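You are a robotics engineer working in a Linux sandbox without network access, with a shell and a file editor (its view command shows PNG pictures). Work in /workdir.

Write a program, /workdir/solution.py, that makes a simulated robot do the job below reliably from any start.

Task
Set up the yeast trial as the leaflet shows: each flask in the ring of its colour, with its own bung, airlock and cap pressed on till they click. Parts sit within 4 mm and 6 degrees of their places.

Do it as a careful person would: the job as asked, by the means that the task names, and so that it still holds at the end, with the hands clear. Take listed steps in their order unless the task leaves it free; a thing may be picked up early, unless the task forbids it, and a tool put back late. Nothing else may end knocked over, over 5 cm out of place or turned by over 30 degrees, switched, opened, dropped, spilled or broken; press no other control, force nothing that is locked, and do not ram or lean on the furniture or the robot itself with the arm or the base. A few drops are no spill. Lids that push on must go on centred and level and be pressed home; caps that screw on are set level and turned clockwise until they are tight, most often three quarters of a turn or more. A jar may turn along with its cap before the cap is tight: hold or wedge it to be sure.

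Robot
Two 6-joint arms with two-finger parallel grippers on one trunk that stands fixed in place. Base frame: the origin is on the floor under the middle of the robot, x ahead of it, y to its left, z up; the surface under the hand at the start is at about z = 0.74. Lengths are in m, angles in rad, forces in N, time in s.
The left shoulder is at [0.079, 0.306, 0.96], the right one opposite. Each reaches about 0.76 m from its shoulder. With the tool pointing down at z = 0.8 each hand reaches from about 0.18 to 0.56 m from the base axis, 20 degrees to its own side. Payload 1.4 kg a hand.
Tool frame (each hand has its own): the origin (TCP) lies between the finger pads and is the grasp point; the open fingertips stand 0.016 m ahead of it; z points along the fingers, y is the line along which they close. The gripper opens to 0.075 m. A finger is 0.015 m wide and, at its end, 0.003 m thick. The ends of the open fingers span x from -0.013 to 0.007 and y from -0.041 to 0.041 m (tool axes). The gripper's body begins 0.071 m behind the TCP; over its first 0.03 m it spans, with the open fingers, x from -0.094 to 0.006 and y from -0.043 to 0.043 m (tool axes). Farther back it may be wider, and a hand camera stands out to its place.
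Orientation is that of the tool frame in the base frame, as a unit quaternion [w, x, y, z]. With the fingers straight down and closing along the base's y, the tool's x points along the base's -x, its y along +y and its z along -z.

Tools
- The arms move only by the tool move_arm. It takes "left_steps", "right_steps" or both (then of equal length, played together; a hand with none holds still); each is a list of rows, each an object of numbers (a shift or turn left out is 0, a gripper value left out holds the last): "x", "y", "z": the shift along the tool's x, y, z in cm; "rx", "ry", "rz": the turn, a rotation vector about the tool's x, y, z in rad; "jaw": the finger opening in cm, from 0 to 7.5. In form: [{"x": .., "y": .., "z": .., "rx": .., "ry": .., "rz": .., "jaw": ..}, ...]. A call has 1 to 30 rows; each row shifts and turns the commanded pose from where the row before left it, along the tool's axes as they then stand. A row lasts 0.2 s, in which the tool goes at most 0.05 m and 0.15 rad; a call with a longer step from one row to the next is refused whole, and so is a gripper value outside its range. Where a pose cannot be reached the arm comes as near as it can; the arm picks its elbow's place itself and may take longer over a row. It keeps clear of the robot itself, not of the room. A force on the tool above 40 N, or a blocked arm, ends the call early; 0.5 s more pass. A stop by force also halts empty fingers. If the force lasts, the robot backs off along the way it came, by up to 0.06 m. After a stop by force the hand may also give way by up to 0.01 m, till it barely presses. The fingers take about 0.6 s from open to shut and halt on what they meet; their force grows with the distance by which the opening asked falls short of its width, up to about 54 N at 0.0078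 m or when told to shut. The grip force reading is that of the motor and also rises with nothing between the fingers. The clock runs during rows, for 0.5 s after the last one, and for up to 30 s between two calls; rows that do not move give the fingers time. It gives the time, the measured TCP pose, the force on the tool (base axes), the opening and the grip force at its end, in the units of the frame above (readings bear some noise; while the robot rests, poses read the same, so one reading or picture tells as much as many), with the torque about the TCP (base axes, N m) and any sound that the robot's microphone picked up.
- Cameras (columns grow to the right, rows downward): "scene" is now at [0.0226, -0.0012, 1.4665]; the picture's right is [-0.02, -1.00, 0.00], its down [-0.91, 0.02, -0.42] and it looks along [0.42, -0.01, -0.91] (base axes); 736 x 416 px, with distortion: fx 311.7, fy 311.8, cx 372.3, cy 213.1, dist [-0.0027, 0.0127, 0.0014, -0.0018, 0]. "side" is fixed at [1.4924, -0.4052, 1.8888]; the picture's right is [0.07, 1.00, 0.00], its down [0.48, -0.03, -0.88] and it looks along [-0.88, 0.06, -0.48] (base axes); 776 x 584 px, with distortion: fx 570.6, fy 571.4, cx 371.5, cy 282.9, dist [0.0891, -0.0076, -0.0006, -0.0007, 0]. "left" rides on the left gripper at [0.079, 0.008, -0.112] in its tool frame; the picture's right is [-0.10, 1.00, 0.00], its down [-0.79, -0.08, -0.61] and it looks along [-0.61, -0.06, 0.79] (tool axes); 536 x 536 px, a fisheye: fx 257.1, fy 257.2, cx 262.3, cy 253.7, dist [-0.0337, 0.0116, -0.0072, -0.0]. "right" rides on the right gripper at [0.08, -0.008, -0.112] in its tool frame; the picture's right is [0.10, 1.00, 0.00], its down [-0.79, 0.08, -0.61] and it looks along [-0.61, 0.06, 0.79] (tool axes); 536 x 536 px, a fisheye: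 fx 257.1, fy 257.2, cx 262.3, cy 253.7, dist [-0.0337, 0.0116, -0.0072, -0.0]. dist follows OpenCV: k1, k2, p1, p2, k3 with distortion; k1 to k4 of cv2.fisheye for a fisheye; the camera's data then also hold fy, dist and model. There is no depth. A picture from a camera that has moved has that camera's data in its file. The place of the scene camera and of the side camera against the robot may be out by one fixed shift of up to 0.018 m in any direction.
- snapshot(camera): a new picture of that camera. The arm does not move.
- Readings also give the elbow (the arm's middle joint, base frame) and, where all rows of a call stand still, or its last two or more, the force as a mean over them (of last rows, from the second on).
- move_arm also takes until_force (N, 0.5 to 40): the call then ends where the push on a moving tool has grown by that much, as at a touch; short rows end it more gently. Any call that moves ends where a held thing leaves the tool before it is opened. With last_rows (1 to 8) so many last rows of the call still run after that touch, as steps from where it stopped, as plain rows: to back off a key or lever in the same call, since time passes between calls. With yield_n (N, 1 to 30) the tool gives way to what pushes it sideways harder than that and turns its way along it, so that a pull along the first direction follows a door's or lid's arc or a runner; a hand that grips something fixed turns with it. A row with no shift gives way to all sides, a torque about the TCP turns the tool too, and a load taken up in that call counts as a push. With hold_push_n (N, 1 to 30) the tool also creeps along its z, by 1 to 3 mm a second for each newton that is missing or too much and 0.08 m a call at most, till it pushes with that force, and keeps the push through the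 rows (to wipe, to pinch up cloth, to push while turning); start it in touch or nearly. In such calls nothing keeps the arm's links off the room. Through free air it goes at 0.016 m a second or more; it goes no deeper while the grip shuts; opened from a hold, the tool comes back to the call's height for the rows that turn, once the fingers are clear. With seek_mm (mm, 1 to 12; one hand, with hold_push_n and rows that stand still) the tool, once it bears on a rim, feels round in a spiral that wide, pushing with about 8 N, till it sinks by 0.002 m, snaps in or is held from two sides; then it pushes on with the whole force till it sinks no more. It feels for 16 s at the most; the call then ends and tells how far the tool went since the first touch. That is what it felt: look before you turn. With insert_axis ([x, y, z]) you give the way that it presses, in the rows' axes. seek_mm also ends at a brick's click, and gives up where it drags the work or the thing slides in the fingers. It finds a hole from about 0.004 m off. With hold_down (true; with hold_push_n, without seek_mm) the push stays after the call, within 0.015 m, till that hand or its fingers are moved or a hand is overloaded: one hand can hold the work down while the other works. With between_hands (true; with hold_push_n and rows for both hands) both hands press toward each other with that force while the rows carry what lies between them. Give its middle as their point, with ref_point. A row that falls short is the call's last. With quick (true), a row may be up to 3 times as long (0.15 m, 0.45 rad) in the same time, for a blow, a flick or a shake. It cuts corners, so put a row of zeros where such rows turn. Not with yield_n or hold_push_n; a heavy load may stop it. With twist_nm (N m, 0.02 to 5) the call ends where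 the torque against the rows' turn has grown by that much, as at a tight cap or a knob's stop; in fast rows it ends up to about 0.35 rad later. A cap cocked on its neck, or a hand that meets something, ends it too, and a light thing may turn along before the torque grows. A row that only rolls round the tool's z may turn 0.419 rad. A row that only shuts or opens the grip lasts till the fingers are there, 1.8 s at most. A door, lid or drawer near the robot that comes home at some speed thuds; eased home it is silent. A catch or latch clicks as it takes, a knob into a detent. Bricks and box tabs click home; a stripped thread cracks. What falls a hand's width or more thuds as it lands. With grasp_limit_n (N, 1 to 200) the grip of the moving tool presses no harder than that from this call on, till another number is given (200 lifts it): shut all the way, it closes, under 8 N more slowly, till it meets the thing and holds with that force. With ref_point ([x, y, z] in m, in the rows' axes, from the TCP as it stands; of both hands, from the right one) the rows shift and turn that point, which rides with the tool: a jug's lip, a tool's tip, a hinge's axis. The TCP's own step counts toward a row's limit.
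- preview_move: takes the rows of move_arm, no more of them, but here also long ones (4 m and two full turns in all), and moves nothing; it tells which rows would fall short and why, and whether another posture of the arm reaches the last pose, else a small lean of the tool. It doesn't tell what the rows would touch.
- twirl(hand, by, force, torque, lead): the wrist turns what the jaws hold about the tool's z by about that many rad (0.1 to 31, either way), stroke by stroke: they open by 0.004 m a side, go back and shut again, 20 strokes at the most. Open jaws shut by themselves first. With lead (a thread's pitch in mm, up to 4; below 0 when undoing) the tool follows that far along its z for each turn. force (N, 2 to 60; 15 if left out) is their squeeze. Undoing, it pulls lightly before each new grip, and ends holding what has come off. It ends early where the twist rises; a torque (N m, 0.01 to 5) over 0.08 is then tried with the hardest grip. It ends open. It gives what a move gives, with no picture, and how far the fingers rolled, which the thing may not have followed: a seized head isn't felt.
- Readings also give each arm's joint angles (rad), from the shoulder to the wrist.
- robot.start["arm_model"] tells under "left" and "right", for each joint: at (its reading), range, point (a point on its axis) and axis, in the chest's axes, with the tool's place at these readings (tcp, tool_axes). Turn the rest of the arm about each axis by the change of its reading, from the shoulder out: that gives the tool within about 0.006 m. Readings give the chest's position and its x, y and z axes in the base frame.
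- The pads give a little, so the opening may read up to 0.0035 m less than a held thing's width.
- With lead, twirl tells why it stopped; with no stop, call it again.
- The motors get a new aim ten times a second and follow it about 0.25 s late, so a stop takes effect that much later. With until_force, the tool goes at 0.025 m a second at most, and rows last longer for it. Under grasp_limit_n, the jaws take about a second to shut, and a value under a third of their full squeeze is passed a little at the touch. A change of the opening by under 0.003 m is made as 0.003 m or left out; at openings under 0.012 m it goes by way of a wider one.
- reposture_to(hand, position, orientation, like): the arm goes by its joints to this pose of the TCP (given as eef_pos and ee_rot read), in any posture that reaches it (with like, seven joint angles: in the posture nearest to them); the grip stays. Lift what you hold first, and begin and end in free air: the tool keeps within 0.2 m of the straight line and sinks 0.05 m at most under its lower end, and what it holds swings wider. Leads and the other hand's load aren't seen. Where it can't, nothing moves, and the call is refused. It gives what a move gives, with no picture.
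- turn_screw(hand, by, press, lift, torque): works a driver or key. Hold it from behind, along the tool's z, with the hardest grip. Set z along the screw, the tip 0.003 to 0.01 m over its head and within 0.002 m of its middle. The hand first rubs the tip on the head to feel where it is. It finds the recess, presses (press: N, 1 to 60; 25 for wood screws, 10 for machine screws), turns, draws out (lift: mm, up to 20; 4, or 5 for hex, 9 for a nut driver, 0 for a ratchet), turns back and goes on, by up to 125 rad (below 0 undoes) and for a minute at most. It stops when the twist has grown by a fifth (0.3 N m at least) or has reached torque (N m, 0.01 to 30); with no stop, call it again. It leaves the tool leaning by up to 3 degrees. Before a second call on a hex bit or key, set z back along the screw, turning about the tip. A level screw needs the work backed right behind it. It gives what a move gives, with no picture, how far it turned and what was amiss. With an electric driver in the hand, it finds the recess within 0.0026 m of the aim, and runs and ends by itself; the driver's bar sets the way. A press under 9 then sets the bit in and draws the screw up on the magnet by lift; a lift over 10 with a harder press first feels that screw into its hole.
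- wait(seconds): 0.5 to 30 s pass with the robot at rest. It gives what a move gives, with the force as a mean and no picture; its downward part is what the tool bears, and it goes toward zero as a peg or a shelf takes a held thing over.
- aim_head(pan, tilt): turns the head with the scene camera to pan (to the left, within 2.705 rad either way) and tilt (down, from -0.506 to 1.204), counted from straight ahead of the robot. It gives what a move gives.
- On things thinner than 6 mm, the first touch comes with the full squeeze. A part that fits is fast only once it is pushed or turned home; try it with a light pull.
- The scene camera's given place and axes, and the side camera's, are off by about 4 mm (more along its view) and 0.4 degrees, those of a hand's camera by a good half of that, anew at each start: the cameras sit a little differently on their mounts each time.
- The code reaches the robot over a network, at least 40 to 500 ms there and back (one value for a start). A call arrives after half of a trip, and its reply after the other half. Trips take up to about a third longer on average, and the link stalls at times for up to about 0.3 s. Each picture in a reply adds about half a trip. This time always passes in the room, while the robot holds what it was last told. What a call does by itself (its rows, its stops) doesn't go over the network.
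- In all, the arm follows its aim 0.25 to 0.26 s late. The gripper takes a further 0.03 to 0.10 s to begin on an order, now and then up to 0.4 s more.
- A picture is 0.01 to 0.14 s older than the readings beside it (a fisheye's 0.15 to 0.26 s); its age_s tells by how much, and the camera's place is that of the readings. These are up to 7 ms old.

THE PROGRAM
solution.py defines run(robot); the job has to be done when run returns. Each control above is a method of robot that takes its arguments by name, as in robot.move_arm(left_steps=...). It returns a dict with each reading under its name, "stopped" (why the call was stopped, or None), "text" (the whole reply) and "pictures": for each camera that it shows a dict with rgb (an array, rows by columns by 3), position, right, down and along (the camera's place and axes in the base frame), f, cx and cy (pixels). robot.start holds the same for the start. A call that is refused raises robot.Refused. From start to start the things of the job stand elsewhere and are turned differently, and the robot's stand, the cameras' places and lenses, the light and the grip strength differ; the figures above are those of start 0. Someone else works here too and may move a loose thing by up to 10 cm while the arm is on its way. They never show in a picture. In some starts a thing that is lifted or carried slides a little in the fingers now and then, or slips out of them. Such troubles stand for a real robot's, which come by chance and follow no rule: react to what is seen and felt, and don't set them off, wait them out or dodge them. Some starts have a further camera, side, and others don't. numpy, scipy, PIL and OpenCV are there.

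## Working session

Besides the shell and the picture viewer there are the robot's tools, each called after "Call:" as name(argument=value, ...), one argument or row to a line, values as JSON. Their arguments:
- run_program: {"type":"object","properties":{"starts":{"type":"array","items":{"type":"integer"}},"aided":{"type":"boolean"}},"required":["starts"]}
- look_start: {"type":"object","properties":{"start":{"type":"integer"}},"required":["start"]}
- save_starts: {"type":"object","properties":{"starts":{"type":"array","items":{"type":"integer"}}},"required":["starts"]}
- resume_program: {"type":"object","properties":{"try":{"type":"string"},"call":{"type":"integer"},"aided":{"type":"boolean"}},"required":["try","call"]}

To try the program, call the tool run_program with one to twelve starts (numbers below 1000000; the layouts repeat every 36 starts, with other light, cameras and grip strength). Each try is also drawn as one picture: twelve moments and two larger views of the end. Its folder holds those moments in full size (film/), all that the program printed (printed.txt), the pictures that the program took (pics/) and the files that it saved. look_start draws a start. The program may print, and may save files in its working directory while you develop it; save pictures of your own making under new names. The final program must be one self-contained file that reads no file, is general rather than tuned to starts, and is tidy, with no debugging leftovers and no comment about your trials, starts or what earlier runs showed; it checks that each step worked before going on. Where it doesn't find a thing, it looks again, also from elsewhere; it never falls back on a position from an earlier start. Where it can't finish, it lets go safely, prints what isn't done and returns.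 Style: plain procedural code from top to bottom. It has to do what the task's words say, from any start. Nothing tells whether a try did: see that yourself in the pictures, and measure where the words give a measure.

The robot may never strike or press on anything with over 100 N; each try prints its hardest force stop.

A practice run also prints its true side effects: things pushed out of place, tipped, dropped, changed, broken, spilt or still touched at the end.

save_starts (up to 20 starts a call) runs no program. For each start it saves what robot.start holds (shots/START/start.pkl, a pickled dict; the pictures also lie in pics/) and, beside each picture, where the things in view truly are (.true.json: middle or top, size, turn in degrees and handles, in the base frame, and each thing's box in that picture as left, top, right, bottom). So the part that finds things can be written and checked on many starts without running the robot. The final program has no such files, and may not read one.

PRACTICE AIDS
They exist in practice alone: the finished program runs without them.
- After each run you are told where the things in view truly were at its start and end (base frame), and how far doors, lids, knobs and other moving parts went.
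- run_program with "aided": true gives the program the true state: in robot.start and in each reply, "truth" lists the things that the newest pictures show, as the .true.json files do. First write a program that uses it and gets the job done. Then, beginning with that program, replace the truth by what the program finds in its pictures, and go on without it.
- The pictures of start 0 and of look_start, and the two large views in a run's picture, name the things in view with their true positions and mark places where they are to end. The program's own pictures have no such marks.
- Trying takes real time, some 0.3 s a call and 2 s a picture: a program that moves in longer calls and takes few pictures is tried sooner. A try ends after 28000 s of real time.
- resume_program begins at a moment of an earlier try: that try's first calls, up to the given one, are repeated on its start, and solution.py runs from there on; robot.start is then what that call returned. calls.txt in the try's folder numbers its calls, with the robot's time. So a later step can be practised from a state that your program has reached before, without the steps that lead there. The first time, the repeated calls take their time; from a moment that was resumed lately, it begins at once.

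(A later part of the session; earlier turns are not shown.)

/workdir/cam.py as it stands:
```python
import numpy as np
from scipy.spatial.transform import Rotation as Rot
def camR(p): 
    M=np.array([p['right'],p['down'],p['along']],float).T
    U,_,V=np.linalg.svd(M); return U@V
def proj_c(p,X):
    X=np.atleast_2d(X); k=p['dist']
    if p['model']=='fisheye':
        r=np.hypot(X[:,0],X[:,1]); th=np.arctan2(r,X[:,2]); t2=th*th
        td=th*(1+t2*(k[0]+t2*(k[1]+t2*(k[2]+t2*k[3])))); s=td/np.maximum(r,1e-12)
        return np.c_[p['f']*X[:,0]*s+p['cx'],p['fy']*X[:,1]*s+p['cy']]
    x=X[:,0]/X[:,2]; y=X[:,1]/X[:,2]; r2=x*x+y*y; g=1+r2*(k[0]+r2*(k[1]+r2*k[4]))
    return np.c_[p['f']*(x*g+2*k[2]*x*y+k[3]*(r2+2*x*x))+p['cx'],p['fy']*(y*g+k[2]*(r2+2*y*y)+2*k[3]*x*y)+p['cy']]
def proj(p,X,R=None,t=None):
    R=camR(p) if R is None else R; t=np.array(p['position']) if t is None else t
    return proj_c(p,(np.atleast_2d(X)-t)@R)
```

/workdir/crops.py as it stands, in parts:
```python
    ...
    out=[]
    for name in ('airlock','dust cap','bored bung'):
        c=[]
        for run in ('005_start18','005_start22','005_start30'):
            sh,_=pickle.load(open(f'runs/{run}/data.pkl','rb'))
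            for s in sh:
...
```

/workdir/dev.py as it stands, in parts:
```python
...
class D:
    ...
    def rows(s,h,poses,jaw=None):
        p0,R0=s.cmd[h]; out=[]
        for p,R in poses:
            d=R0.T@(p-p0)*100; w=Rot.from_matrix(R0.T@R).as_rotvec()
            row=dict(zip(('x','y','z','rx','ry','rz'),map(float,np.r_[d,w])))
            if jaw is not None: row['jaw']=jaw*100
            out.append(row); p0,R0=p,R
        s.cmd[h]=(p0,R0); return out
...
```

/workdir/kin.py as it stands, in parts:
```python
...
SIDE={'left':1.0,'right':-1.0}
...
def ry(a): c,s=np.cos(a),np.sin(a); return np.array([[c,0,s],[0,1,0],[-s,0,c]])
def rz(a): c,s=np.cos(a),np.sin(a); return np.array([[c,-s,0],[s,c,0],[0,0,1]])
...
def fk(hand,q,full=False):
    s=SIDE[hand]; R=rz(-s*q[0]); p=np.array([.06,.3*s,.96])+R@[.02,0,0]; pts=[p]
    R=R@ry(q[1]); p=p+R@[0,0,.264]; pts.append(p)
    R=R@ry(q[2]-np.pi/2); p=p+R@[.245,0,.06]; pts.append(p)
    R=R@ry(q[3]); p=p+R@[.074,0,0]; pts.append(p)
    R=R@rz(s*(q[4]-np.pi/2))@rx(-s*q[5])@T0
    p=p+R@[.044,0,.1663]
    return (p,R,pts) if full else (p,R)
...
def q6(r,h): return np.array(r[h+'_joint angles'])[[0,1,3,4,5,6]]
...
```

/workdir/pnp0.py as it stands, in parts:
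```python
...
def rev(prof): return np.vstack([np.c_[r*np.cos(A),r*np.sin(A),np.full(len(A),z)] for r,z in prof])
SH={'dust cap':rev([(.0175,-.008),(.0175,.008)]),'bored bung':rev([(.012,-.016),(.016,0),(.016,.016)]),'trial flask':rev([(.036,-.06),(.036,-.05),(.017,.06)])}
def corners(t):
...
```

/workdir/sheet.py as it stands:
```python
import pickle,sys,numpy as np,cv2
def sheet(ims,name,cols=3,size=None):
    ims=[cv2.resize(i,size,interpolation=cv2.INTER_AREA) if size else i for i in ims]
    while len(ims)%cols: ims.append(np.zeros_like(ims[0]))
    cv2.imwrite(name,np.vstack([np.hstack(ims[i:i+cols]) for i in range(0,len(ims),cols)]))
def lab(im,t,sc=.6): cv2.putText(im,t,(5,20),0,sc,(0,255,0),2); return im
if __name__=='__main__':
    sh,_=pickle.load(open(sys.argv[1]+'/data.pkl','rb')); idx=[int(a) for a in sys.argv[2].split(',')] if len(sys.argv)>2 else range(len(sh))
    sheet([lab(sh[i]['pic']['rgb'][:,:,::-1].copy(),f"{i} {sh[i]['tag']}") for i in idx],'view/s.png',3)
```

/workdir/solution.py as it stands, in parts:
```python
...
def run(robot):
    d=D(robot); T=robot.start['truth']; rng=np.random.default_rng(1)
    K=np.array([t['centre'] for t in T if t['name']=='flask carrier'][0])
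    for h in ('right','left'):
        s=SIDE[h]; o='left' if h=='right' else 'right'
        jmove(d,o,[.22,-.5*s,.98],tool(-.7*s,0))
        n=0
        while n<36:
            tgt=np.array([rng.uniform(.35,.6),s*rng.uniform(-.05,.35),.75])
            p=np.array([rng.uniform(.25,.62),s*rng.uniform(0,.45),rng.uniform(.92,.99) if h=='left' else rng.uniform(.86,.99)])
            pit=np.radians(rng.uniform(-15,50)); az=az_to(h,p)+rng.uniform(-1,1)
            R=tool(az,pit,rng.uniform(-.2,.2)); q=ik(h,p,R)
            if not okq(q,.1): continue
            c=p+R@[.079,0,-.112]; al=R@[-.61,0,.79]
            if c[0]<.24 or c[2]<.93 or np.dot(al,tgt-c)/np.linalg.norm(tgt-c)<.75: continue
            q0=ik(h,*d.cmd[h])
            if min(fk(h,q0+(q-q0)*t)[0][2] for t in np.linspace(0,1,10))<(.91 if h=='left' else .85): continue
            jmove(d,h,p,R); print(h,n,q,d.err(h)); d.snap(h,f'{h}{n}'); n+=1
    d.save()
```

View /workdir/view/s.png

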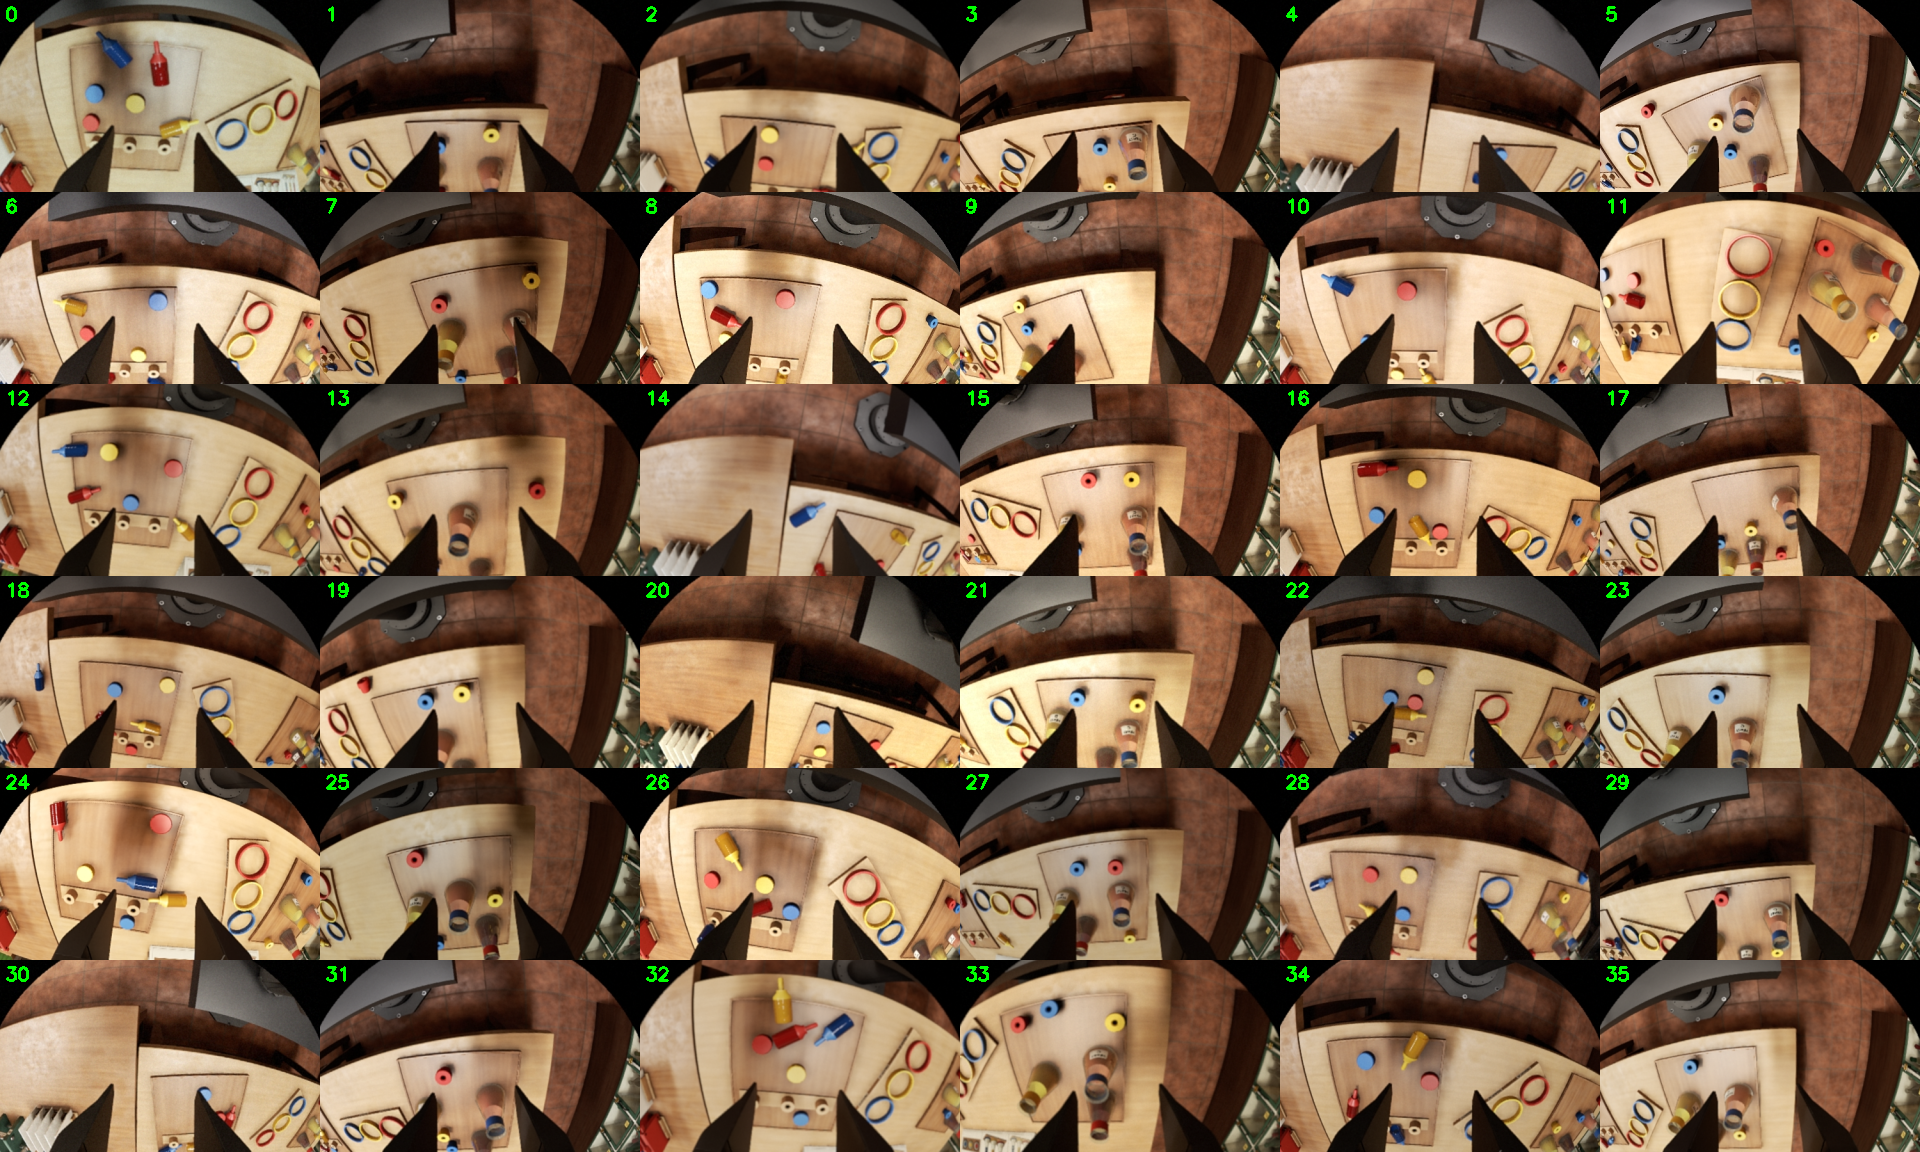

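```bash
cd /workdir; cat > vis0.py <<'E'
import numpy as np, cv2
from scipy.spatial.transform import Rotation as Rot
PROF={
 'cap':[(0,-8),(20,-8),(20,7),(19,8),(0,8)],
 'bung':[(0,-16),(10.5,-16),(12.5,0),(16,0),(16,16),(0,16)],
 'airlock':[(0,-43),(3,-43),(4,-41),(4,-19),(8,-19),(8,-17),(16,-4),(16,43),(0,43)],
 'band':[(17.5,28),(17.5,51)],
 'ring':[(43,-3),(43,15),(38,15),(38,-3)]}
PROF={k:np.array(v)/1000. for k,v in PROF.items()}
def project(pic,X):
    r=np.hypot(X[...,0],X[...,1]); th=np.arctan2(r,X[...,2]); t2=th*th; k=pic['dist']
    s=th*(1+t2*(k[0]+t2*(k[1]+t2*(k[2]+t2*k[3]))))/np.maximum(r,1e-12)
    return np.stack([pic['f']*X[...,0]*s+pic['cx'],pic['fy']*X[...,1]*s+pic['cy']],-1)
def frame(a):
    e=np.cross(a,[0,0,1.] if abs(a[2])<.7 else [0,1.,0]); e/=np.linalg.norm(e); return np.c_[e,np.cross(a,e),a]
def outline(prof,eye,step):
    "eye in the object's frame -> points, tangents, outward directions, profile coordinate"
    rho=np.hypot(eye[0],eye[1]); f0=np.arctan2(eye[1],eye[0]); d=np.diff(prof,axis=0); L=np.hypot(*d.T); d=d/L[:,None]; n=np.c_[d[:,1],-d[:,0]]
    out=[]
    def add(r,z,f,tan,nr,nz,s):
        c,sn=np.cos(f),np.sin(f); o=np.ones_like(c*r)
        out.append(np.c_[r*c,r*sn,z*o,tan,nr*c*o,nr*sn*o,nz*o,s*o])
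    for i,(r,z) in enumerate(prof):
        if r<=0: continue
        m=int(np.clip(2*np.pi*r/step,8,90)); f=(np.arange(m)+.5)*2*np.pi/m
        fr=[n[j,0]*(rho*np.cos(f)-r)+n[j,1]*(eye[2]-z)>0 if 0<=j<len(d) else np.zeros(m,bool) for j in(i-1,i)]
        for j,sel,sg in((i-1,fr[0]&~fr[1],1),(i,fr[1]&~fr[0],-1)):
            if sel.any():
                g=f[sel]+f0; add(r,z,g,np.c_[-np.sin(g),np.cos(g),0*g],sg*d[j,0],sg*d[j,1],i)
    for j in range(len(d)):
        if n[j,0]<.1: continue
        c=(n[j,0]*prof[j,0]-n[j,1]*(eye[2]-prof[j,1]))/(n[j,0]*rho+1e-12)
        m=int(min(L[j]/step,24))
        if abs(c)<1 and m>0:
            t=(np.arange(m)+.5)/m; q=prof[j]+t[:,None]*d[j]*L[j]
            for g in(f0+np.arccos(c),f0-np.arccos(c)):
                add(q[:,0],q[:,1],np.full(m,g),np.tile([d[j,0]*np.cos(g),d[j,0]*np.sin(g),d[j,1]],(m,1)),n[j,0],n[j,1],j+t)
    o=np.vstack(out) if out else np.zeros((0,10)); return o[:,:3],o[:,3:6],o[:,6:9],o[:,9]
def hits(prof,eye,D,hollow=0):
    "distance along the rays D at which they are inside the solid (inf: never)"
    up=np.diff(prof[:,1])>1e-6; a=prof[:-1][up]; b=prof[1:][up]; k=(b[:,0]-a[:,0])/(b[:,1]-a[:,1])
    dz=np.where(abs(D[:,2:])<1e-9,1e-9,D[:,2:]); t0=(a[:,1]-eye[2])/dz; t1=(b[:,1]-eye[2])/dz
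    lo=np.maximum(np.minimum(t0,t1),0); hi=np.maximum(t0,t1)
    r0=a[:,0]+k*(eye[2]-a[:,1]); dd=(D[:,:2]**2).sum(1)[:,None]; ed=(D[:,:2]@eye[:2])[:,None]; ee=eye[:2]@eye[:2]
    A=dd-(k*dz)**2; B=ed-r0*k*dz; C=ee-r0*r0
    t=np.clip(-B/np.where(A>1e-9,A,1e-9),lo,hi); f=lambda t:(A*t+2*B)*t+C
    ok=(np.minimum(f(t),np.minimum(f(lo),f(hi)))<0)&(hi>lo)
    if hollow:
        g=lambda t:(dd*t+2*ed)*t+ee
        ok&=np.maximum(g(lo),g(hi))>hollow**2
    return np.where(ok,t,np.inf).min(1)
def member(rgb):
    x=np.log(cv2.GaussianBlur(rgb.astype(np.float32),(0,0),.6)+8); a=x[...,0]-x[...,1]; b=x[...,1]-x[...,2]
    sg=lambda v:1/(1+np.exp(-np.clip(v,-30,30)))
    return dict(red=sg((a-1.0*np.maximum(b,0)-.35)/.06),yellow=sg((b-1.3*a-.28)/.06)*sg((b-.4)/.06),blue=sg((-a-b-.25)/.06))
def edges(pic,img,mem,Rc,tc,th,others,reach):
    F=frame(th['a']); eye=(tc-th['p'])@F; dist=np.linalg.norm(eye); prof=PROF[th['kind']]
    X,T,N,S=outline(prof,eye,2.5*dist/pic['f'])
    if not len(X): return None
    V=X-eye; rng=np.linalg.norm(V,axis=1); V/=rng[:,None]; n=np.cross(V,T); n/=np.linalg.norm(n,axis=1)[:,None]+1e-12; n*=np.sign((n*N).sum(1))[:,None]
    D=V+n*1.5/pic['f']
    keep=np.ones(len(X),bool)
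    if th['kind']!='band': keep=np.isinf(hits(prof,eye,D,prof[-1,0]))
    X=X@F.T+th['p']; n=n@F.T; V=V@F.T; D=D@F.T
    for o in others:
        if o is th: continue
        G=frame(o['a']); e=(tc-o['p'])@G
        if np.linalg.norm(np.cross(V[0],o['p']-tc))>.17: continue
        if o['kind']=='band':
            keep&=hits(np.array([(.036,-.06),(.036,-.05),(.018,.02),(.019,.06)]),e,D@G)>rng
        else:
            t=hits(PROF[o['kind']],e,D@G,PROF[o['kind']][-1,0]); keep&=np.isinf(t) if o['colour']==th['colour'] else t>rng
    Xc=(X-tc)@Rc; u=project(pic,Xc); J=np.stack([project(pic,Xc+e)-u for e in np.eye(3)*1e-5],-1)/1e-5@Rc.T
    tan=np.einsum('nij,nj->ni',J,np.cross(n,V)); m=np.c_[tan[:,1],-tan[:,0]]; m/=np.linalg.norm(m,axis=1)[:,None]+1e-12
    g=np.einsum('ni,nij->nj',m,J); sg=np.sign((g*n).sum(1))[:,None]; m*=sg; g*=sg
    keep&=np.hypot(u[:,0]-pic['cx'],u[:,1]-pic['cy'])<245
    if keep.sum()<4: return None
    X,u,m,g,S=X[keep],u[keep],m[keep],g[keep],S[keep]
    ts=np.arange(-2*reach-8,2*reach+9)*.5; P=(u[:,None]+ts[None,:,None]*m[:,None]).astype(np.float32)
    M=cv2.remap(mem[th['colour']],P[...,0],P[...,1],cv2.INTER_LINEAR); C=cv2.remap(img,P[...,0],P[...,1],cv2.INTER_CUBIC)
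    cs=np.cumsum(M,1); i=np.arange(8,len(ts)-8)
    step=(cs[:,i-1]-cs[:,i-6])/5-(cs[:,i+5]-cs[:,i])/5
    k=np.argmax(step*np.exp(-.5*(ts[i]/reach)**2),1); rows=np.arange(len(u)); strength=step[rows,k]; k=i[k]
    W=C[rows[:,None],k[:,None]+np.arange(-7,8)]; dirn=W[:,10:13].mean(1)-W[:,2:5].mean(1); mag=np.linalg.norm(dirn,axis=1)
    gr=np.einsum('nkc,nc->nk',W[:,2:]-W[:,:-2],dirn/(mag[:,None]+1e-6))
    j=np.argmax(gr[:,3:-3],1)+3; w=np.maximum(gr[rows[:,None],j[:,None]+np.arange(-3,4)]-.4*gr[rows,j][:,None],0)
    off=ts[k]+(j-6+(w*np.arange(-3,4)).sum(1)/(w.sum(1)+1e-6))*.5
    good=(strength>.35)&(mag>12)
    return dict(X=X,u=u,m=m,g=g,off=off,good=good,S=S,F=F,mag=mag)
E
cat > ba0.py <<'E'
import pickle,sys,numpy as np,cv2
from vis0 import *
from cam import camR
from sheet import *
KIND={'trial flask':'band','bored bung':'bung','airlock':'airlock','dust cap':'cap'}
def things_from(T):
    out=[]; cnt={}
    for t in T:
        if t['name'] in KIND:
            k=KIND[t['name']]; c=['red','yellow','blue'][cnt.get(k,0)]; cnt[k]=cnt.get(k,0)+1
            out.append(dict(kind=k,colour=c,p=np.array(t['centre']),a=np.array([0,0,1.]),tilt=t['tilt']))
        if t['name']=='flask carrier':
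            y=np.radians(t['yaw'])
            for i,c in enumerate(['red','yellow','blue']):
                out.append(dict(kind='ring',colour=c,p=np.array(t['centre'])+(i-1)*.09*np.array([np.cos(y),np.sin(y),0]),a=np.array([0,0,1.]),tilt=0))
    return out
def alltruth(sh):
    T={}
    for s in sh:
        for t in s['truth']: T[(t['name'],tuple(t['centre']))]=t
    return max((s['truth'] for s in sh),key=lambda T:sum(t['name'] in KIND or t['name']=='flask carrier' for t in T))
def coarse(pic,mem,Rc,tc,things):
    P=[];C=[]
    for th in things:
        if th['kind']=='ring':
            for f in np.arange(12)*np.pi/6: P.append(th['p']+[.04*np.cos(f),.04*np.sin(f),.01]); C.append((th['colour'],.25))
        else: P.append(th['p']+[0,0,.04*(th['kind']=='band')]); C.append((th['colour'],1))
    P=np.array(P); g=np.radians(np.arange(-7,7.1,1)); W=np.array(np.meshgrid(g,g,g)).reshape(3,-1).T
    Rs=Rot.from_rotvec(W).as_matrix()@Rc; piv=tc+Rc[:,2]*.08
    ts=piv+Rot.from_rotvec(W).apply(tc-piv)
    u=project(pic,np.einsum('wpi,wij->wpj',P[None]-ts[:,None],Rs)).astype(np.float32); sc=-(W**2).sum(1)*20
    for c in mem:
        b=cv2.GaussianBlur(mem[c],(0,0),3); w=np.array([x[1]*(x[0]==c) for x in C])
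        sc=sc+cv2.remap(b,u[...,0],u[...,1],cv2.INTER_LINEAR)@w
    k=np.argmax(sc); return Rs[k],ts[k]
def pnp(pic,img,mem,Rc,tc,things,reaches=(8,6,4,3,2,2),use=lambda t:t['tilt']<2):
    t0=tc.copy()
    for reach in reaches:
        E=[(th,e) for th in things if use(th) for e in [edges(pic,img,mem,Rc,tc,th,things,reach)] if e]
        if not E: return Rc,tc,[],None
        J=np.vstack([-np.c_[np.cross(e['X']-tc,e['g']),e['g']][e['good']] for _,e in E]); r=np.concatenate([e['off'][e['good']] for _,e in E])
        x=np.zeros(6)
        for _ in range(5):
            w=1/(1+((r-J@x)/(reach*.3))**2); H=(J.T*w)@J+np.diag([10,10,10,1e3,1e3,1e3]); x=np.linalg.solve(H,(J.T*w)@r)
        Rc=Rot.from_rotvec(x[:3]).as_matrix()@Rc; tc=tc+x[3:]
    return Rc,tc,E,H
def draw(pic,E,k=2):
    im=cv2.resize(pic['rgb'][:,:,::-1],None,fx=k,fy=k,interpolation=cv2.INTER_CUBIC)
    for th,e in E:
        for u,m,o,g in zip(e['u'],e['m'],e['off'],e['good']):
            cv2.circle(im,tuple(((u+.5)*k).astype(int)),1 if k>2 else 0,(0,255,0) if g and abs(o)<1 else (255,0,255),-1)
    return im
if __name__=='__main__':
  for run in sys.argv[1:]:
    sh,_=pickle.load(open(f'runs/{run}/data.pkl','rb')); things=things_from(alltruth(sh)); res=[]; ims=[]
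    for i,s in enumerate(sh):
        pic=s['pic']; img=pic['rgb'].astype(np.float32); mem=member(pic['rgb']); R0=camR(pic); t0=np.array(pic['position'])
        Rc,tc=coarse(pic,mem,R0,t0,things); Rc,tc,E,H=pnp(pic,img,mem,Rc,tc,things)
        n=sum(len(e['u']) for _,e in E); ok=sum((e['good']&(abs(e['off'])<1)).sum() for _,e in E)
        if i%6==0: print(i,np.degrees(Rot.from_matrix(Rc@R0.T).as_rotvec()).round(1),((tc-t0)*1000).round(1),n,ok)
        res.append((Rc,tc,n,ok))
        if i%18==5: ims.append(draw(pic,E)[:560,100:1000])
    pickle.dump(res,open(f'runs/{run}/pnp.pkl','wb')); sheet(ims,'view/s.png',2)
E
time python3 ba0.py 005_start18
```

```text
0 [-2.8  0.9  1.4] [7.8 2.9 7.5] 565 327
6 [-2.3  1.3  1.7] [8.7 1.1 4.2] 645 306
12 [-1.3  2.3  2.1] [ 6.8 -1.6  2. ] 333 217
18 [-2.1  1.1  1.9] [11.4  3.7  6.9] 626 232
24 [-1.8  2.   1.9] [ 7.6 -1.9  6.5] 460 320
30 [-1.7  1.8  1.6] [5.3 1.8 4.1] 420 290
36 [1.6 4.1 2.1] [12.5 -1.2  4.3] 544 241
42 [0.4 5.1 2.5] [-7.4 -5.4  0.5] 407 136
48 [2.7 4.6 2.3] [7.  5.7 0.6] 597 261
54 [2.7 4.8 2. ] [12.4  6.8  2.6] 545 236
60 [2.4 4.4 1.8] [11.1  0.7  6.8] 534 219
66 [1.2 5.6 1.5] [14.5  8.8  6.1] 536 308
real	0m22.247s
user	0m21.995s
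sys	0m0.473s
```

View /workdir/view/s.png

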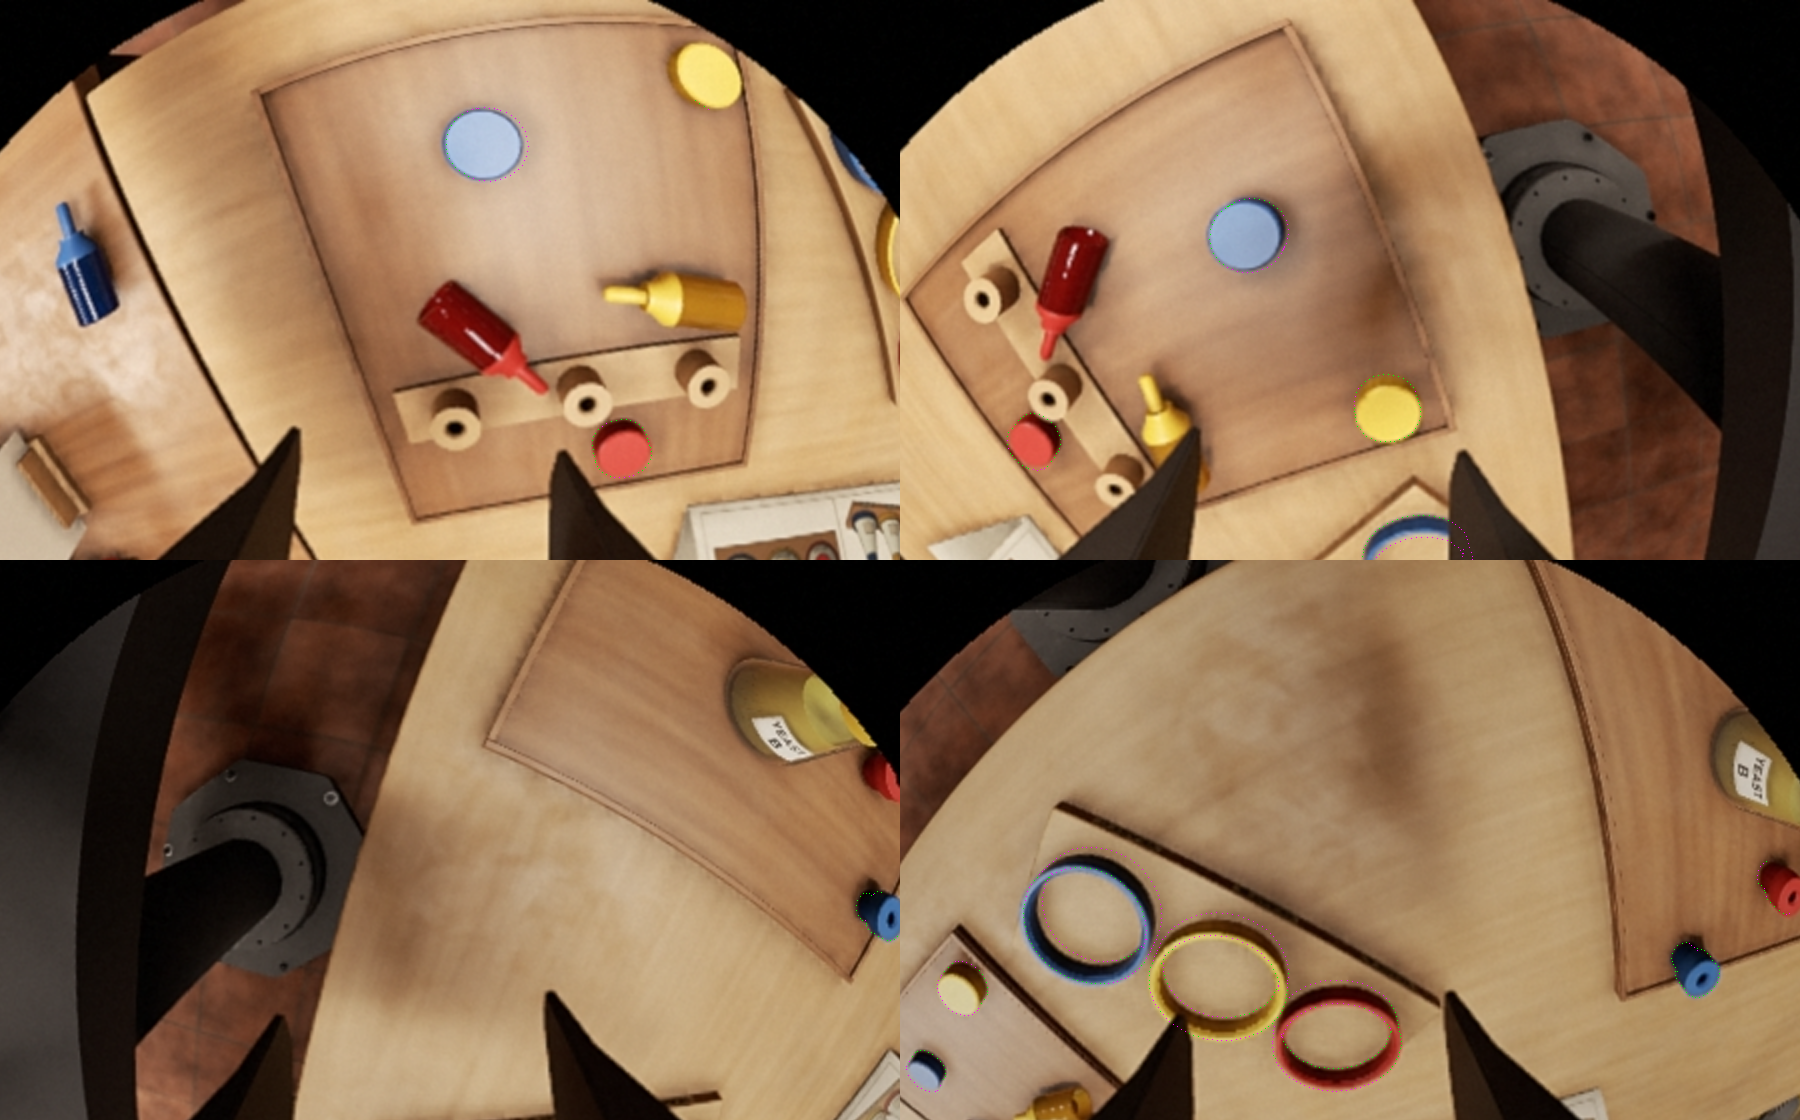

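```bash
cd /workdir; cat > ba1.py <<'E'
import pickle,sys,numpy as np,cv2
import vis0
from ba0 import *
import scipy.sparse as sp, scipy.sparse.linalg as spl
np.set_printoptions(precision=2,suppress=True,linewidth=200)
PROF['ring'][:]=np.array([(41.5,-3),(41.5,15),(37.5,15),(37.5,-3)])/1e3
PROF['cap'][:]=np.array([(0,-8),(19,-8),(19,7),(18,8),(0,8)])/1e3
runs=[]
for run in sys.argv[1:]:
    sh,_=pickle.load(open(f'runs/{run}/data.pkl','rb')); things=things_from(alltruth(sh)); V=[]
    for t in things: t['p0']=t['p'].copy()
    for s in sh:
        pic=s['pic']; img=pic['rgb'].astype(np.float32); mem=member(pic['rgb']); R0=camR(pic); t0=np.array(pic['position'])
        Rc,tc=coarse(pic,mem,R0,t0,things); Rc,tc,E,H=pnp(pic,img,mem,Rc,tc,things,(8,6,4,4))
        V.append(dict(pic=pic,mem={k:(v*255).astype(np.uint8) for k,v in mem.items()},R=Rc,t=tc,R0=R0,t0=t0,s=s))
    for th in things:
        if th['tilt']>2:
            best=[]
            for y in np.radians(np.arange(0,360,10)):
                a=np.array([np.cos(y),np.sin(y),0]); n=np.cross(a,[0,0,1]); sc=0
                pts=[(.03,.012,1),(.03,-.012,1),(-.033,0,1),(-.03,.012,-1),(-.03,-.012,-1),(0,0,1)] if th['kind']=='airlock' else [(.012,.014,1),(.012,-.014,1),(-.013,.015,-1),(-.013,-.015,-1)]
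                P=np.array([th['p']+a*u+n*v for u,v,_ in pts]); w=np.array([q[2] for q in pts])
                for v in V:
                    if (v['t']-th['p'])[2]/np.linalg.norm(v['t']-th['p'])<.7: continue
                    u=project(v['pic'],(P-v['t'])@v['R']).astype(np.float32)[None]; sc+=cv2.remap(v['mem'][th['colour']],u[...,0],u[...,1],1)[0]@w
                best.append((sc,tuple(a)))
            th['a']=np.array(max(best)[1])
    runs.append((run,things,V))
kinds=list(PROF); soff={}; n=0
for k in kinds: soff[k]=n; n+=2*len(PROF[k])
NS=n; P0={k:PROF[k].copy() for k in PROF}
for _,things,V in runs:
    for t in things: t['i']=n; n+=6
    for v in V: v['i']=n; n+=6
for it,reach in enumerate((6,4,4,3,3,2,2,2)):
    H=np.zeros((n,n)); b=np.zeros(n); st={k:[] for k in kinds}
    for _,things,V in runs:
        for v in V:
            img=v['pic']['rgb'].astype(np.float32); mem={k:m.astype(np.float32)/255 for k,m in v['mem'].items()}; v['E']=[]; v['H']=np.zeros((6,6))
            for th in things:
                if np.linalg.norm(th['p']-v['t'])>.55: continue
                e=edges(v['pic'],img,mem,v['R'],v['t'],th,things,reach)
                if not e or e['good'].sum()<max(8,.4*len(e['u'])): continue
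                G=e['good']; X=e['X'][G]; g=e['g'][G]; r=e['off'][G]; S=e['S'][G]; m=len(PROF[th['kind']])
                rad=X-th['p']; rad-=np.outer(rad@th['a'],th['a']); rad/=np.linalg.norm(rad,axis=1)[:,None]
                Wv=np.maximum(0,1-abs(S[:,None]-np.arange(m))); Js=np.stack([Wv*(g*rad).sum(1)[:,None],Wv*(g@th['a'])[:,None]],-1).reshape(len(X),-1)
                J=np.c_[Js,np.cross(X-th['p'],g),g,-np.cross(X-v['t'],g),-g]; idx=np.r_[soff[th['kind']]+np.arange(2*m),th['i']+np.arange(6),v['i']+np.arange(6)]
                w=1/(1+(r/(reach*.3))**2); H[np.ix_(idx,idx)]+=(J.T*w)@J; b[idx]+=(J.T*w)@r; st[th['kind']]+=list(r); v['H']+=((J.T*w)@J)[-6:,-6:]
            i=v['i']; H[i:i+6,i:i+6]+=np.diag([100]*3+[1e3]*3)
        for th in things:
            i=th['i']; H[i:i+3,i:i+3]+=np.eye(3)*(1e9 if th['tilt']<2 else 1e2); k=1e8 if th['kind']!='ring' else 1e5
            K=np.array([k,k,1e10 if th['tilt']<2 else k]); H[i+3:i+6,i+3:i+6]+=np.diag(K); b[i+3:i+6]+=K*(th['p0']-th['p'])
    for k in kinds:
        for j,(r,z) in enumerate(PROF[k]):
            i=soff[k]+2*j; H[i,i]+=1e12 if r==0 else 1e6; H[i+1,i+1]+=1e6
        for j in range(len(PROF[k])-1):
            for c in (0,1):
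                if abs(P0[k][j,c]-P0[k][j+1,c])<1e-9:
                    i=soff[k]+2*j+c; H[np.ix_([i,i+2],[i,i+2])]+=1e13*np.array([[1,-1],[-1,1]])
    x=np.linalg.solve(H,b)
    for k in kinds:
        PROF[k]+=x[soff[k]:soff[k]+2*len(PROF[k])].reshape(-1,2); PROF[k][P0[k][:,0]==0,0]=0
    for _,things,V in runs:
        for th in things: i=th['i']; th['a']=Rot.from_rotvec(x[i:i+3]).apply(th['a']); th['p']=th['p']+x[i+3:i+6]
        for v in V: i=v['i']; v['R']=Rot.from_rotvec(x[i:i+3]).as_matrix()@v['R']; v['t']=v['t']+x[i+3:i+6]
    print(reach,{k:(len(s),round(float(np.median(np.abs(s))),3)) for k,s in st.items()})
for k in kinds: print(k,(PROF[k]*1e3).round(2).tolist())
for run,things,V in runs:
    rg=[t['p'] for t in things if t['kind']=='ring']; print(run,'pitch',np.linalg.norm(rg[0]-rg[1])*1e3,np.linalg.norm(rg[2]-rg[1])*1e3,np.array([(t['p']-t['p0'])*1e3 for t in things]).T)
    pickle.dump((things,[(v['R'],v['t'],v['H']) for v in V]),open(f'runs/{run}/ba.pkl','wb'))
pickle.dump(PROF,open('prof.pkl','wb'))
E
time python3 ba1.py 005_start18 005_start22 005_start30
```

```text
6 {'cap': (12247, 0.444), 'bung': (8155, 0.582), 'airlock': (17157, 1.03), 'band': (6665, 0.461), 'ring': (51863, 0.836)}
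4 {'cap': (12331, 0.337), 'bung': (8742, 0.287), 'airlock': (17046, 0.418), 'band': (6423, 0.229), 'ring': (53207, 0.478)}
4 {'cap': (12426, 0.305), 'bung': (8897, 0.254), 'airlock': (17197, 0.351), 'band': (6412, 0.209), 'ring': (53435, 0.452)}
3 {'cap': (12359, 0.295), 'bung': (8771, 0.24), 'airlock': (17045, 0.329), 'band': (6351, 0.206), 'ring': (53350, 0.439)}
3 {'cap': (12374, 0.28), 'bung': (8776, 0.23), 'airlock': (17050, 0.319), 'band': (6355, 0.202), 'ring': (53386, 0.425)}
2 {'cap': (12272, 0.27), 'bung': (8757, 0.225), 'airlock': (16839, 0.31), 'band': (6218, 0.196), 'ring': (52691, 0.385)}
2 {'cap': (12269, 0.262), 'bung': (8753, 0.218), 'airlock': (16872, 0.305), 'band': (6227, 0.191), 'ring': (52562, 0.367)}
2 {'cap': (12271, 0.258), 'bung': (8742, 0.214), 'airlock': (16871, 0.3), 'band': (6209, 0.188), 'ring': (52403, 0.356)}
cap [[0.0, -9.12], [18.93, -9.12], [18.93, 7.47], [18.59, 7.76], [0.0, 7.76]]
bung [[0.0, -16.29], [11.87, -16.29], [16.32, 0.64], [16.72, 0.64], [16.72, 14.6], [0.0, 14.6]]
airlock [[0.0, -42.63], [2.2, -42.63], [4.05, -39.9], [4.05, -18.79], [8.55, -18.79], [8.55, -15.7], [15.56, -5.62], [15.56, 42.48], [0.0, 42.48]]
band [[17.46, 29.2], [17.46, 50.99]]
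ring [[42.82, -1.14], [42.82, 10.62], [37.75, 10.62], [37.75, -2.49]]
005_start18 pitch 91.99837843996696 91.9947576968372 [[ 3.06  1.53 -0.02 -0.08 -0.05  0.17  0.04 -0.03  0.16 -0.04 -0.31 -0.03 -0.06 -0.02  0.24]
 [-1.   -2.38 -3.73  0.07 -0.02 -0.01  0.05  0.14 -0.26 -0.01  0.26  0.02 -0.1   0.05 -0.18]
 [ 0.   -0.01  0.01 -0.    0.    0.    0.    0.01  0.   -0.01 -0.17  0.   -0.   -0.03 -0.  ]]
005_start22 pitch 91.78249985608582 91.8246027518123 [[-1.96 -0.14  1.71 -0.11  0.12  0.09  0.16 -0.04 -0.26 -0.    0.33  0.01 -0.17  0.04 -0.15]
 [ 2.99  2.78  2.58  0.16 -0.13  0.11 -0.32  0.24 -0.12  0.03  0.11 -0.18  0.09 -0.09  0.1 ]
 [ 0.01 -0.01  0.   -0.   -0.    0.   -0.   -0.08 -0.    0.    0.21  0.    0.    0.1  -0.  ]]
005_start30 pitch 92.08195406719285 91.70793844100184 [[ 0.56 -1.75 -3.49 -0.07 -0.09  0.06  0.19 -0.37  0.02 -0.15 -0.05 -0.09  0.14  0.08  0.33]
 [-3.29 -3.25 -2.91  0.1   0.04  0.12 -0.29  0.29 -0.24  0.07  0.03 -0.2   0.11 -0.1   0.09]
 [ 0.   -0.01  0.01 -0.   -0.    0.    0.   -0.14  0.   -0.   -0.05 -0.    0.    0.11  0.  ]]
real	1m41.601s
user	1m40.948s
sys	0m1.363s
```

```bash
cd /workdir; cat > errm.py <<'E'
import pickle,sys,numpy as np
from kin import *
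from cam import camR
np.set_printoptions(precision=2,suppress=True,linewidth=200)
def axes(h,q):
    s=SIDE[h]; p,R,pts=fk(h,q,True); R1=rz(-s*q[0]); y=R1[:,1]; R5=R1@ry(q[1]+q[2]+q[3]-np.pi/2)
    return [np.array([0,0,-s]),y,y,y,s*R5[:,2],-s*R[:,2]],[np.array([.06,.3*s,.96]),pts[0],pts[1],pts[2],pts[3],pts[3]],p,R,pts
def grav(h,q):
    A,P,p,R,pts=axes(h,q); M=[(1.4,(pts[0]+pts[1])/2,1),(1.0,(pts[1]+pts[2])/2,2),(.45,pts[3],3),(.4,pts[3]+.03*R[:,2],4),(.7,pts[3]+.09*R[:,2],5)]
    return np.array([sum(np.dot(A[j],np.cross(c-P[j],[0,0,-9.81*m])) for m,c,k in M if k>=j) for j in range(6)])
for run in sys.argv[1:]:
    sh,log=pickle.load(open(f'runs/{run}/data.pkl','rb')); things,V=pickle.load(open(f'runs/{run}/ba.pkl','rb'))
    for h in SIDE:
        rows=[]; qp=None
        for s,(R,t,H) in zip(sh,V):
            if s['cam']!=h: continue
            q=q6(s['r'],h); dq=np.sign(q-qp) if qp is not None else None; qp=q
            sd=np.sqrt(np.diag(np.linalg.inv(H+1e-6*np.eye(6))))
            if dq is None or sd[:3].max()>.004: continue
            R0=camR(s['pic']); t0=np.array(s['pic']['position']); A,P,p,Rt,_=axes(h,q)
            J=np.array([np.r_[a,np.cross(a,t0-c)] for a,c in zip(A,P)]).T
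            e=np.r_[Rot.from_matrix(R@R0.T).as_rotvec(),t-t0]; Cm=np.zeros((6,6)); Cm[:3,:3]=Rt; Cm[3:,3:]=Rt
            rows.append((e,J,Cm,grav(h,q),dq,q,H))
        print(run,h,len(rows),'mean e',np.degrees(np.mean([r[0][:3] for r in rows],0)),np.mean([r[0][3:] for r in rows],0)*1e3)
        Wt=np.diag([1/.003]*3+[1/.001]*3)
        for name,f,pr in [('off',lambda r:np.c_[r[1],r[2]],[.05]*6+[.004]*3+[.002]*3),
                       ('off+grav',lambda r:np.c_[r[1],r[2],r[1]*r[3]],[.05]*6+[.004]*3+[.002]*3+[.03]*6),
                       ('off+grav+sg',lambda r:np.c_[r[1],r[2],r[1]*r[3],r[1]*np.tanh(r[3]*20)],[.05]*6+[.004]*3+[.002]*3+[.03]*12),
                       ('off+grav+dir',lambda r:np.c_[r[1],r[2],r[1]*r[3],r[1]*r[4]],[.05]*6+[.004]*3+[.002]*3+[.03]*12)]:
            A=np.vstack([Wt@f(r) for r in rows]+[np.diag(1/np.array(pr))]); b=np.concatenate([Wt@r[0] for r in rows]+[np.zeros(len(pr))]); x=np.linalg.lstsq(A,b,rcond=None)[0]
            res=np.array([r[0]-f(r)@x for r in rows])
            print('  ',name.ljust(13),'rms',np.degrees(res[:,:3].std(0)),res[:,3:].std(0)*1e3,'off',np.degrees(x[:6]),'cam',np.degrees(x[6:9]),x[9:12]*1e3,np.degrees(x[12:]))
E
python3 errm.py 005_start18 005_start22 005_start30
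```

```text
005_start18 left 27 mean e [0.63 3.97 1.83] [ 7.46  0.79 -1.24]
   off           rms [0.13 0.24 0.13] [1.64 4.63 3.61] off [-0.18  2.17 -1.65  3.61  0.74  1.46] cam [ 0.1   0.04 -0.15] [-7.78  4.59  3.58] []
   off+grav      rms [0.13 0.29 0.15] [1.69 4.69 1.94] off [ -0.21   2.58 -10.64   4.2    0.75   1.43] cam [ 0.13  0.11 -0.15] [-8.44  4.47  3.82] [-0.   -0.06  1.63 -1.25 -0.45  0.  ]
   off+grav+sg   rms [0.12 0.29 0.14] [1.65 4.69 1.88] off [-0.22  1.93 -8.04  4.16  0.77  1.43] cam [ 0.13  0.09 -0.15] [-8.49  4.47  3.77] [ 0.   -0.06  1.68 -1.5  -1.13  0.    0.    0.69 -2.89  0.21  0.18  0.  ]
   off+grav+dir  rms [0.13 0.28 0.2 ] [1.61 4.26 1.85] off [ -0.34   2.38 -11.26   4.23   0.74   1.42] cam [ 0.14  0.07 -0.14] [-7.58  4.08  4.32] [-0.   -0.02  1.68 -0.94 -0.43 -0.   -0.26 -0.08  0.06  0.15 -0.11 -0.14]
005_start18 right 28 mean e [-2.29  0.74  1.46] [4.37 1.69 0.69]
   off           rms [0.14 0.24 0.1 ] [1.59 2.3  1.1 ] off [ 0.71  1.04 -1.3   1.66  2.12 -1.01] cam [-0.02 -0.14 -0.04] [-2.79  1.09  1.72] []
   off+grav      rms [0.12 0.21 0.11] [1.56 2.24 0.91] off [ 0.68  1.04 -3.92  1.91  2.05 -1.05] cam [ 0.05 -0.11 -0.04] [-2.67  1.17  2.97] [-0.   -0.01  0.46  0.03  0.18 -0.  ]
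   off+grav+sg   rms [0.13 0.17 0.11] [1.55 2.24 0.89] off [ 0.69  0.73 -2.98  1.92  2.04 -1.04] cam [ 0.05 -0.13 -0.04] [-2.75  1.1   2.91] [-0.   -0.    0.49 -0.36 -0.11 -0.   -0.    0.26 -1.07  0.15  0.08 -0.  ]
   off+grav+dir  rms [0.12 0.2  0.16] [1.52 1.44 0.91] off [ 0.74  1.18 -3.95  1.87  2.01 -1.01] cam [ 0.06 -0.13 -0.03] [-2.36  1.02  2.52] [-0.   -0.01  0.46  0.    0.14 -0.   -0.23  0.02  0.02 -0.01 -0.07 -0.04]
005_start22 left 29 mean e [1.46 0.57 2.01] [-0.54 -3.68  1.63]
   off           rms [0.15 0.2  0.17] [0.63 1.14 0.59] off [ 0.73  0.35 -0.23  0.68  2.15  2.29] cam [-0.01  0.14 -0.08] [-2.24  2.14 -0.17] []
   off+grav      rms [0.14 0.1  0.17] [0.67 1.09 0.66] off [ 0.7   0.2  -1.48  0.85  2.22  2.27] cam [ 0.08  0.07 -0.07] [-1.98  1.89  1.14] [-0.    0.02  0.18  0.31  0.22 -0.  ]
   off+grav+sg   rms [0.13 0.1  0.17] [0.66 1.09 0.66] off [ 0.69  0.15 -1.13  0.84  2.24  2.26] cam [ 0.09  0.06 -0.07] [-2.    1.86  1.14] [ 0.    0.02  0.19  0.27 -0.19 -0.    0.    0.05 -0.41  0.04  0.12 -0.  ]
   off+grav+dir  rms [0.12 0.09 0.13] [0.66 0.87 0.68] off [ 0.67  0.25 -1.44  0.76  2.21  2.27] cam [ 0.06  0.1  -0.07] [-1.99  1.76  0.7 ] [-0.    0.01  0.18  0.28  0.08 -0.   -0.12 -0.02 -0.04 -0.02 -0.07 -0.09]
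005_start22 right 29 mean e [-0.09 -1.5   0.83] [-2.28  1.88 -3.54]
   off           rms [0.19 0.19 0.12] [1.11 1.33 1.53] off [ 0.34 -0.85  1.66 -2.17  0.35 -0.51] cam [-0.05 -0.1  -0.06] [ 0.85  1.96 -0.54] []
   off+grav      rms [0.17 0.18 0.12] [1.07 1.35 1.02] off [ 0.36 -1.65  2.27 -2.01  0.33 -0.49] cam [-0.05 -0.13 -0.05] [1.01 1.74 0.62] [-0.    0.09 -0.16  0.6   0.5  -0.  ]
   off+grav+sg   rms [0.17 0.15 0.12] [1.09 1.36 0.96] off [ 0.37 -1.25  1.65 -2.03  0.33 -0.48] cam [-0.06 -0.16 -0.05] [0.88 1.66 0.52] [ 0.    0.09 -0.14  0.22  0.2  -0.    0.   -0.45  0.59  0.17  0.09 -0.  ]
   off+grav+dir  rms [0.17 0.18 0.11] [1.07 1.34 1.02] off [ 0.37 -1.59  2.3  -2.02  0.32 -0.49] cam [-0.05 -0.14 -0.05] [1.05 1.72 0.52] [-0.    0.08 -0.17  0.6   0.45 -0.   -0.04  0.   -0.01  0.   -0.02 -0.02]
005_start30 left 31 mean e [-0.3   2.22  3.47] [ 0.37 -0.6   1.21]
   off           rms [0.2  0.25 0.11] [1.47 2.24 1.47] off [-0.07  0.99 -0.78  1.82  0.63  3.5 ] cam [ 0.14 -0.06 -0.19] [-2.59  5.62 -0.25] []
   off+grav      rms [0.19 0.19 0.13] [1.43 2.24 1.15] off [-0.14  1.11 -3.01  1.75  0.69  3.45] cam [ 0.22  0.13 -0.18] [-2.35  5.17  0.15] [-0.   -0.02  0.38  0.1  -0.88  0.  ]
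   off+grav+sg   rms [0.19 0.18 0.13] [1.41 2.24 1.13] off [-0.15  0.83 -2.31  1.7   0.69  3.45] cam [ 0.23  0.13 -0.18] [-2.37  5.14  0.06] [ 0.   -0.03  0.41 -0.12 -1.16  0.    0.    0.3  -0.83  0.18  0.07  0.  ]
   off+grav+dir  rms [0.19 0.2  0.15] [1.28 1.9  1.17] off [-0.21  1.19 -3.02  1.75  0.66  3.43] cam [ 0.2   0.09 -0.17] [-2.14  4.86 -0.12] [ 0.   -0.02  0.37  0.11 -0.84  0.   -0.18  0.01  0.03  0.   -0.07 -0.05]
005_start30 right 33 mean e [-0.79  0.72 -0.85] [ 2.13  3.9  -0.94]
   off           rms [0.13 0.23 0.12] [1.03 1.91 0.83] off [ 0.26  0.53 -0.05  0.34  0.93  1.09] cam [-0.17  0.02 -0.02] [-3.46  0.85 -0.14] []
   off+grav      rms [0.09 0.22 0.11] [0.92 1.89 0.77] off [ 0.26  0.34 -2.02  0.65  0.91  1.08] cam [-0.15 -0.03 -0.02] [-3.48  0.85  1.16] [ 0.    0.02  0.34 -0.02  0.8   0.  ]
   off+grav+sg   rms [0.1 0.2 0.1] [0.91 1.88 0.73] off [ 0.26  0.24 -1.54  0.65  0.9   1.08] cam [-0.15 -0.05 -0.02] [-3.55  0.83  1.1 ] [-0.    0.02  0.36 -0.31  0.23  0.   -0.    0.09 -0.56  0.13  0.13  0.  ]
   off+grav+dir  rms [0.09 0.2  0.14] [0.94 1.25 0.76] off [ 0.28  0.42 -2.3   0.74  0.87  1.09] cam [-0.13 -0.04 -0.01] [-3.21  0.79  1.29] [ 0.    0.01  0.37 -0.13  0.54 -0.   -0.18  0.02  0.03 -0.06 -0.08 -0.04]
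```

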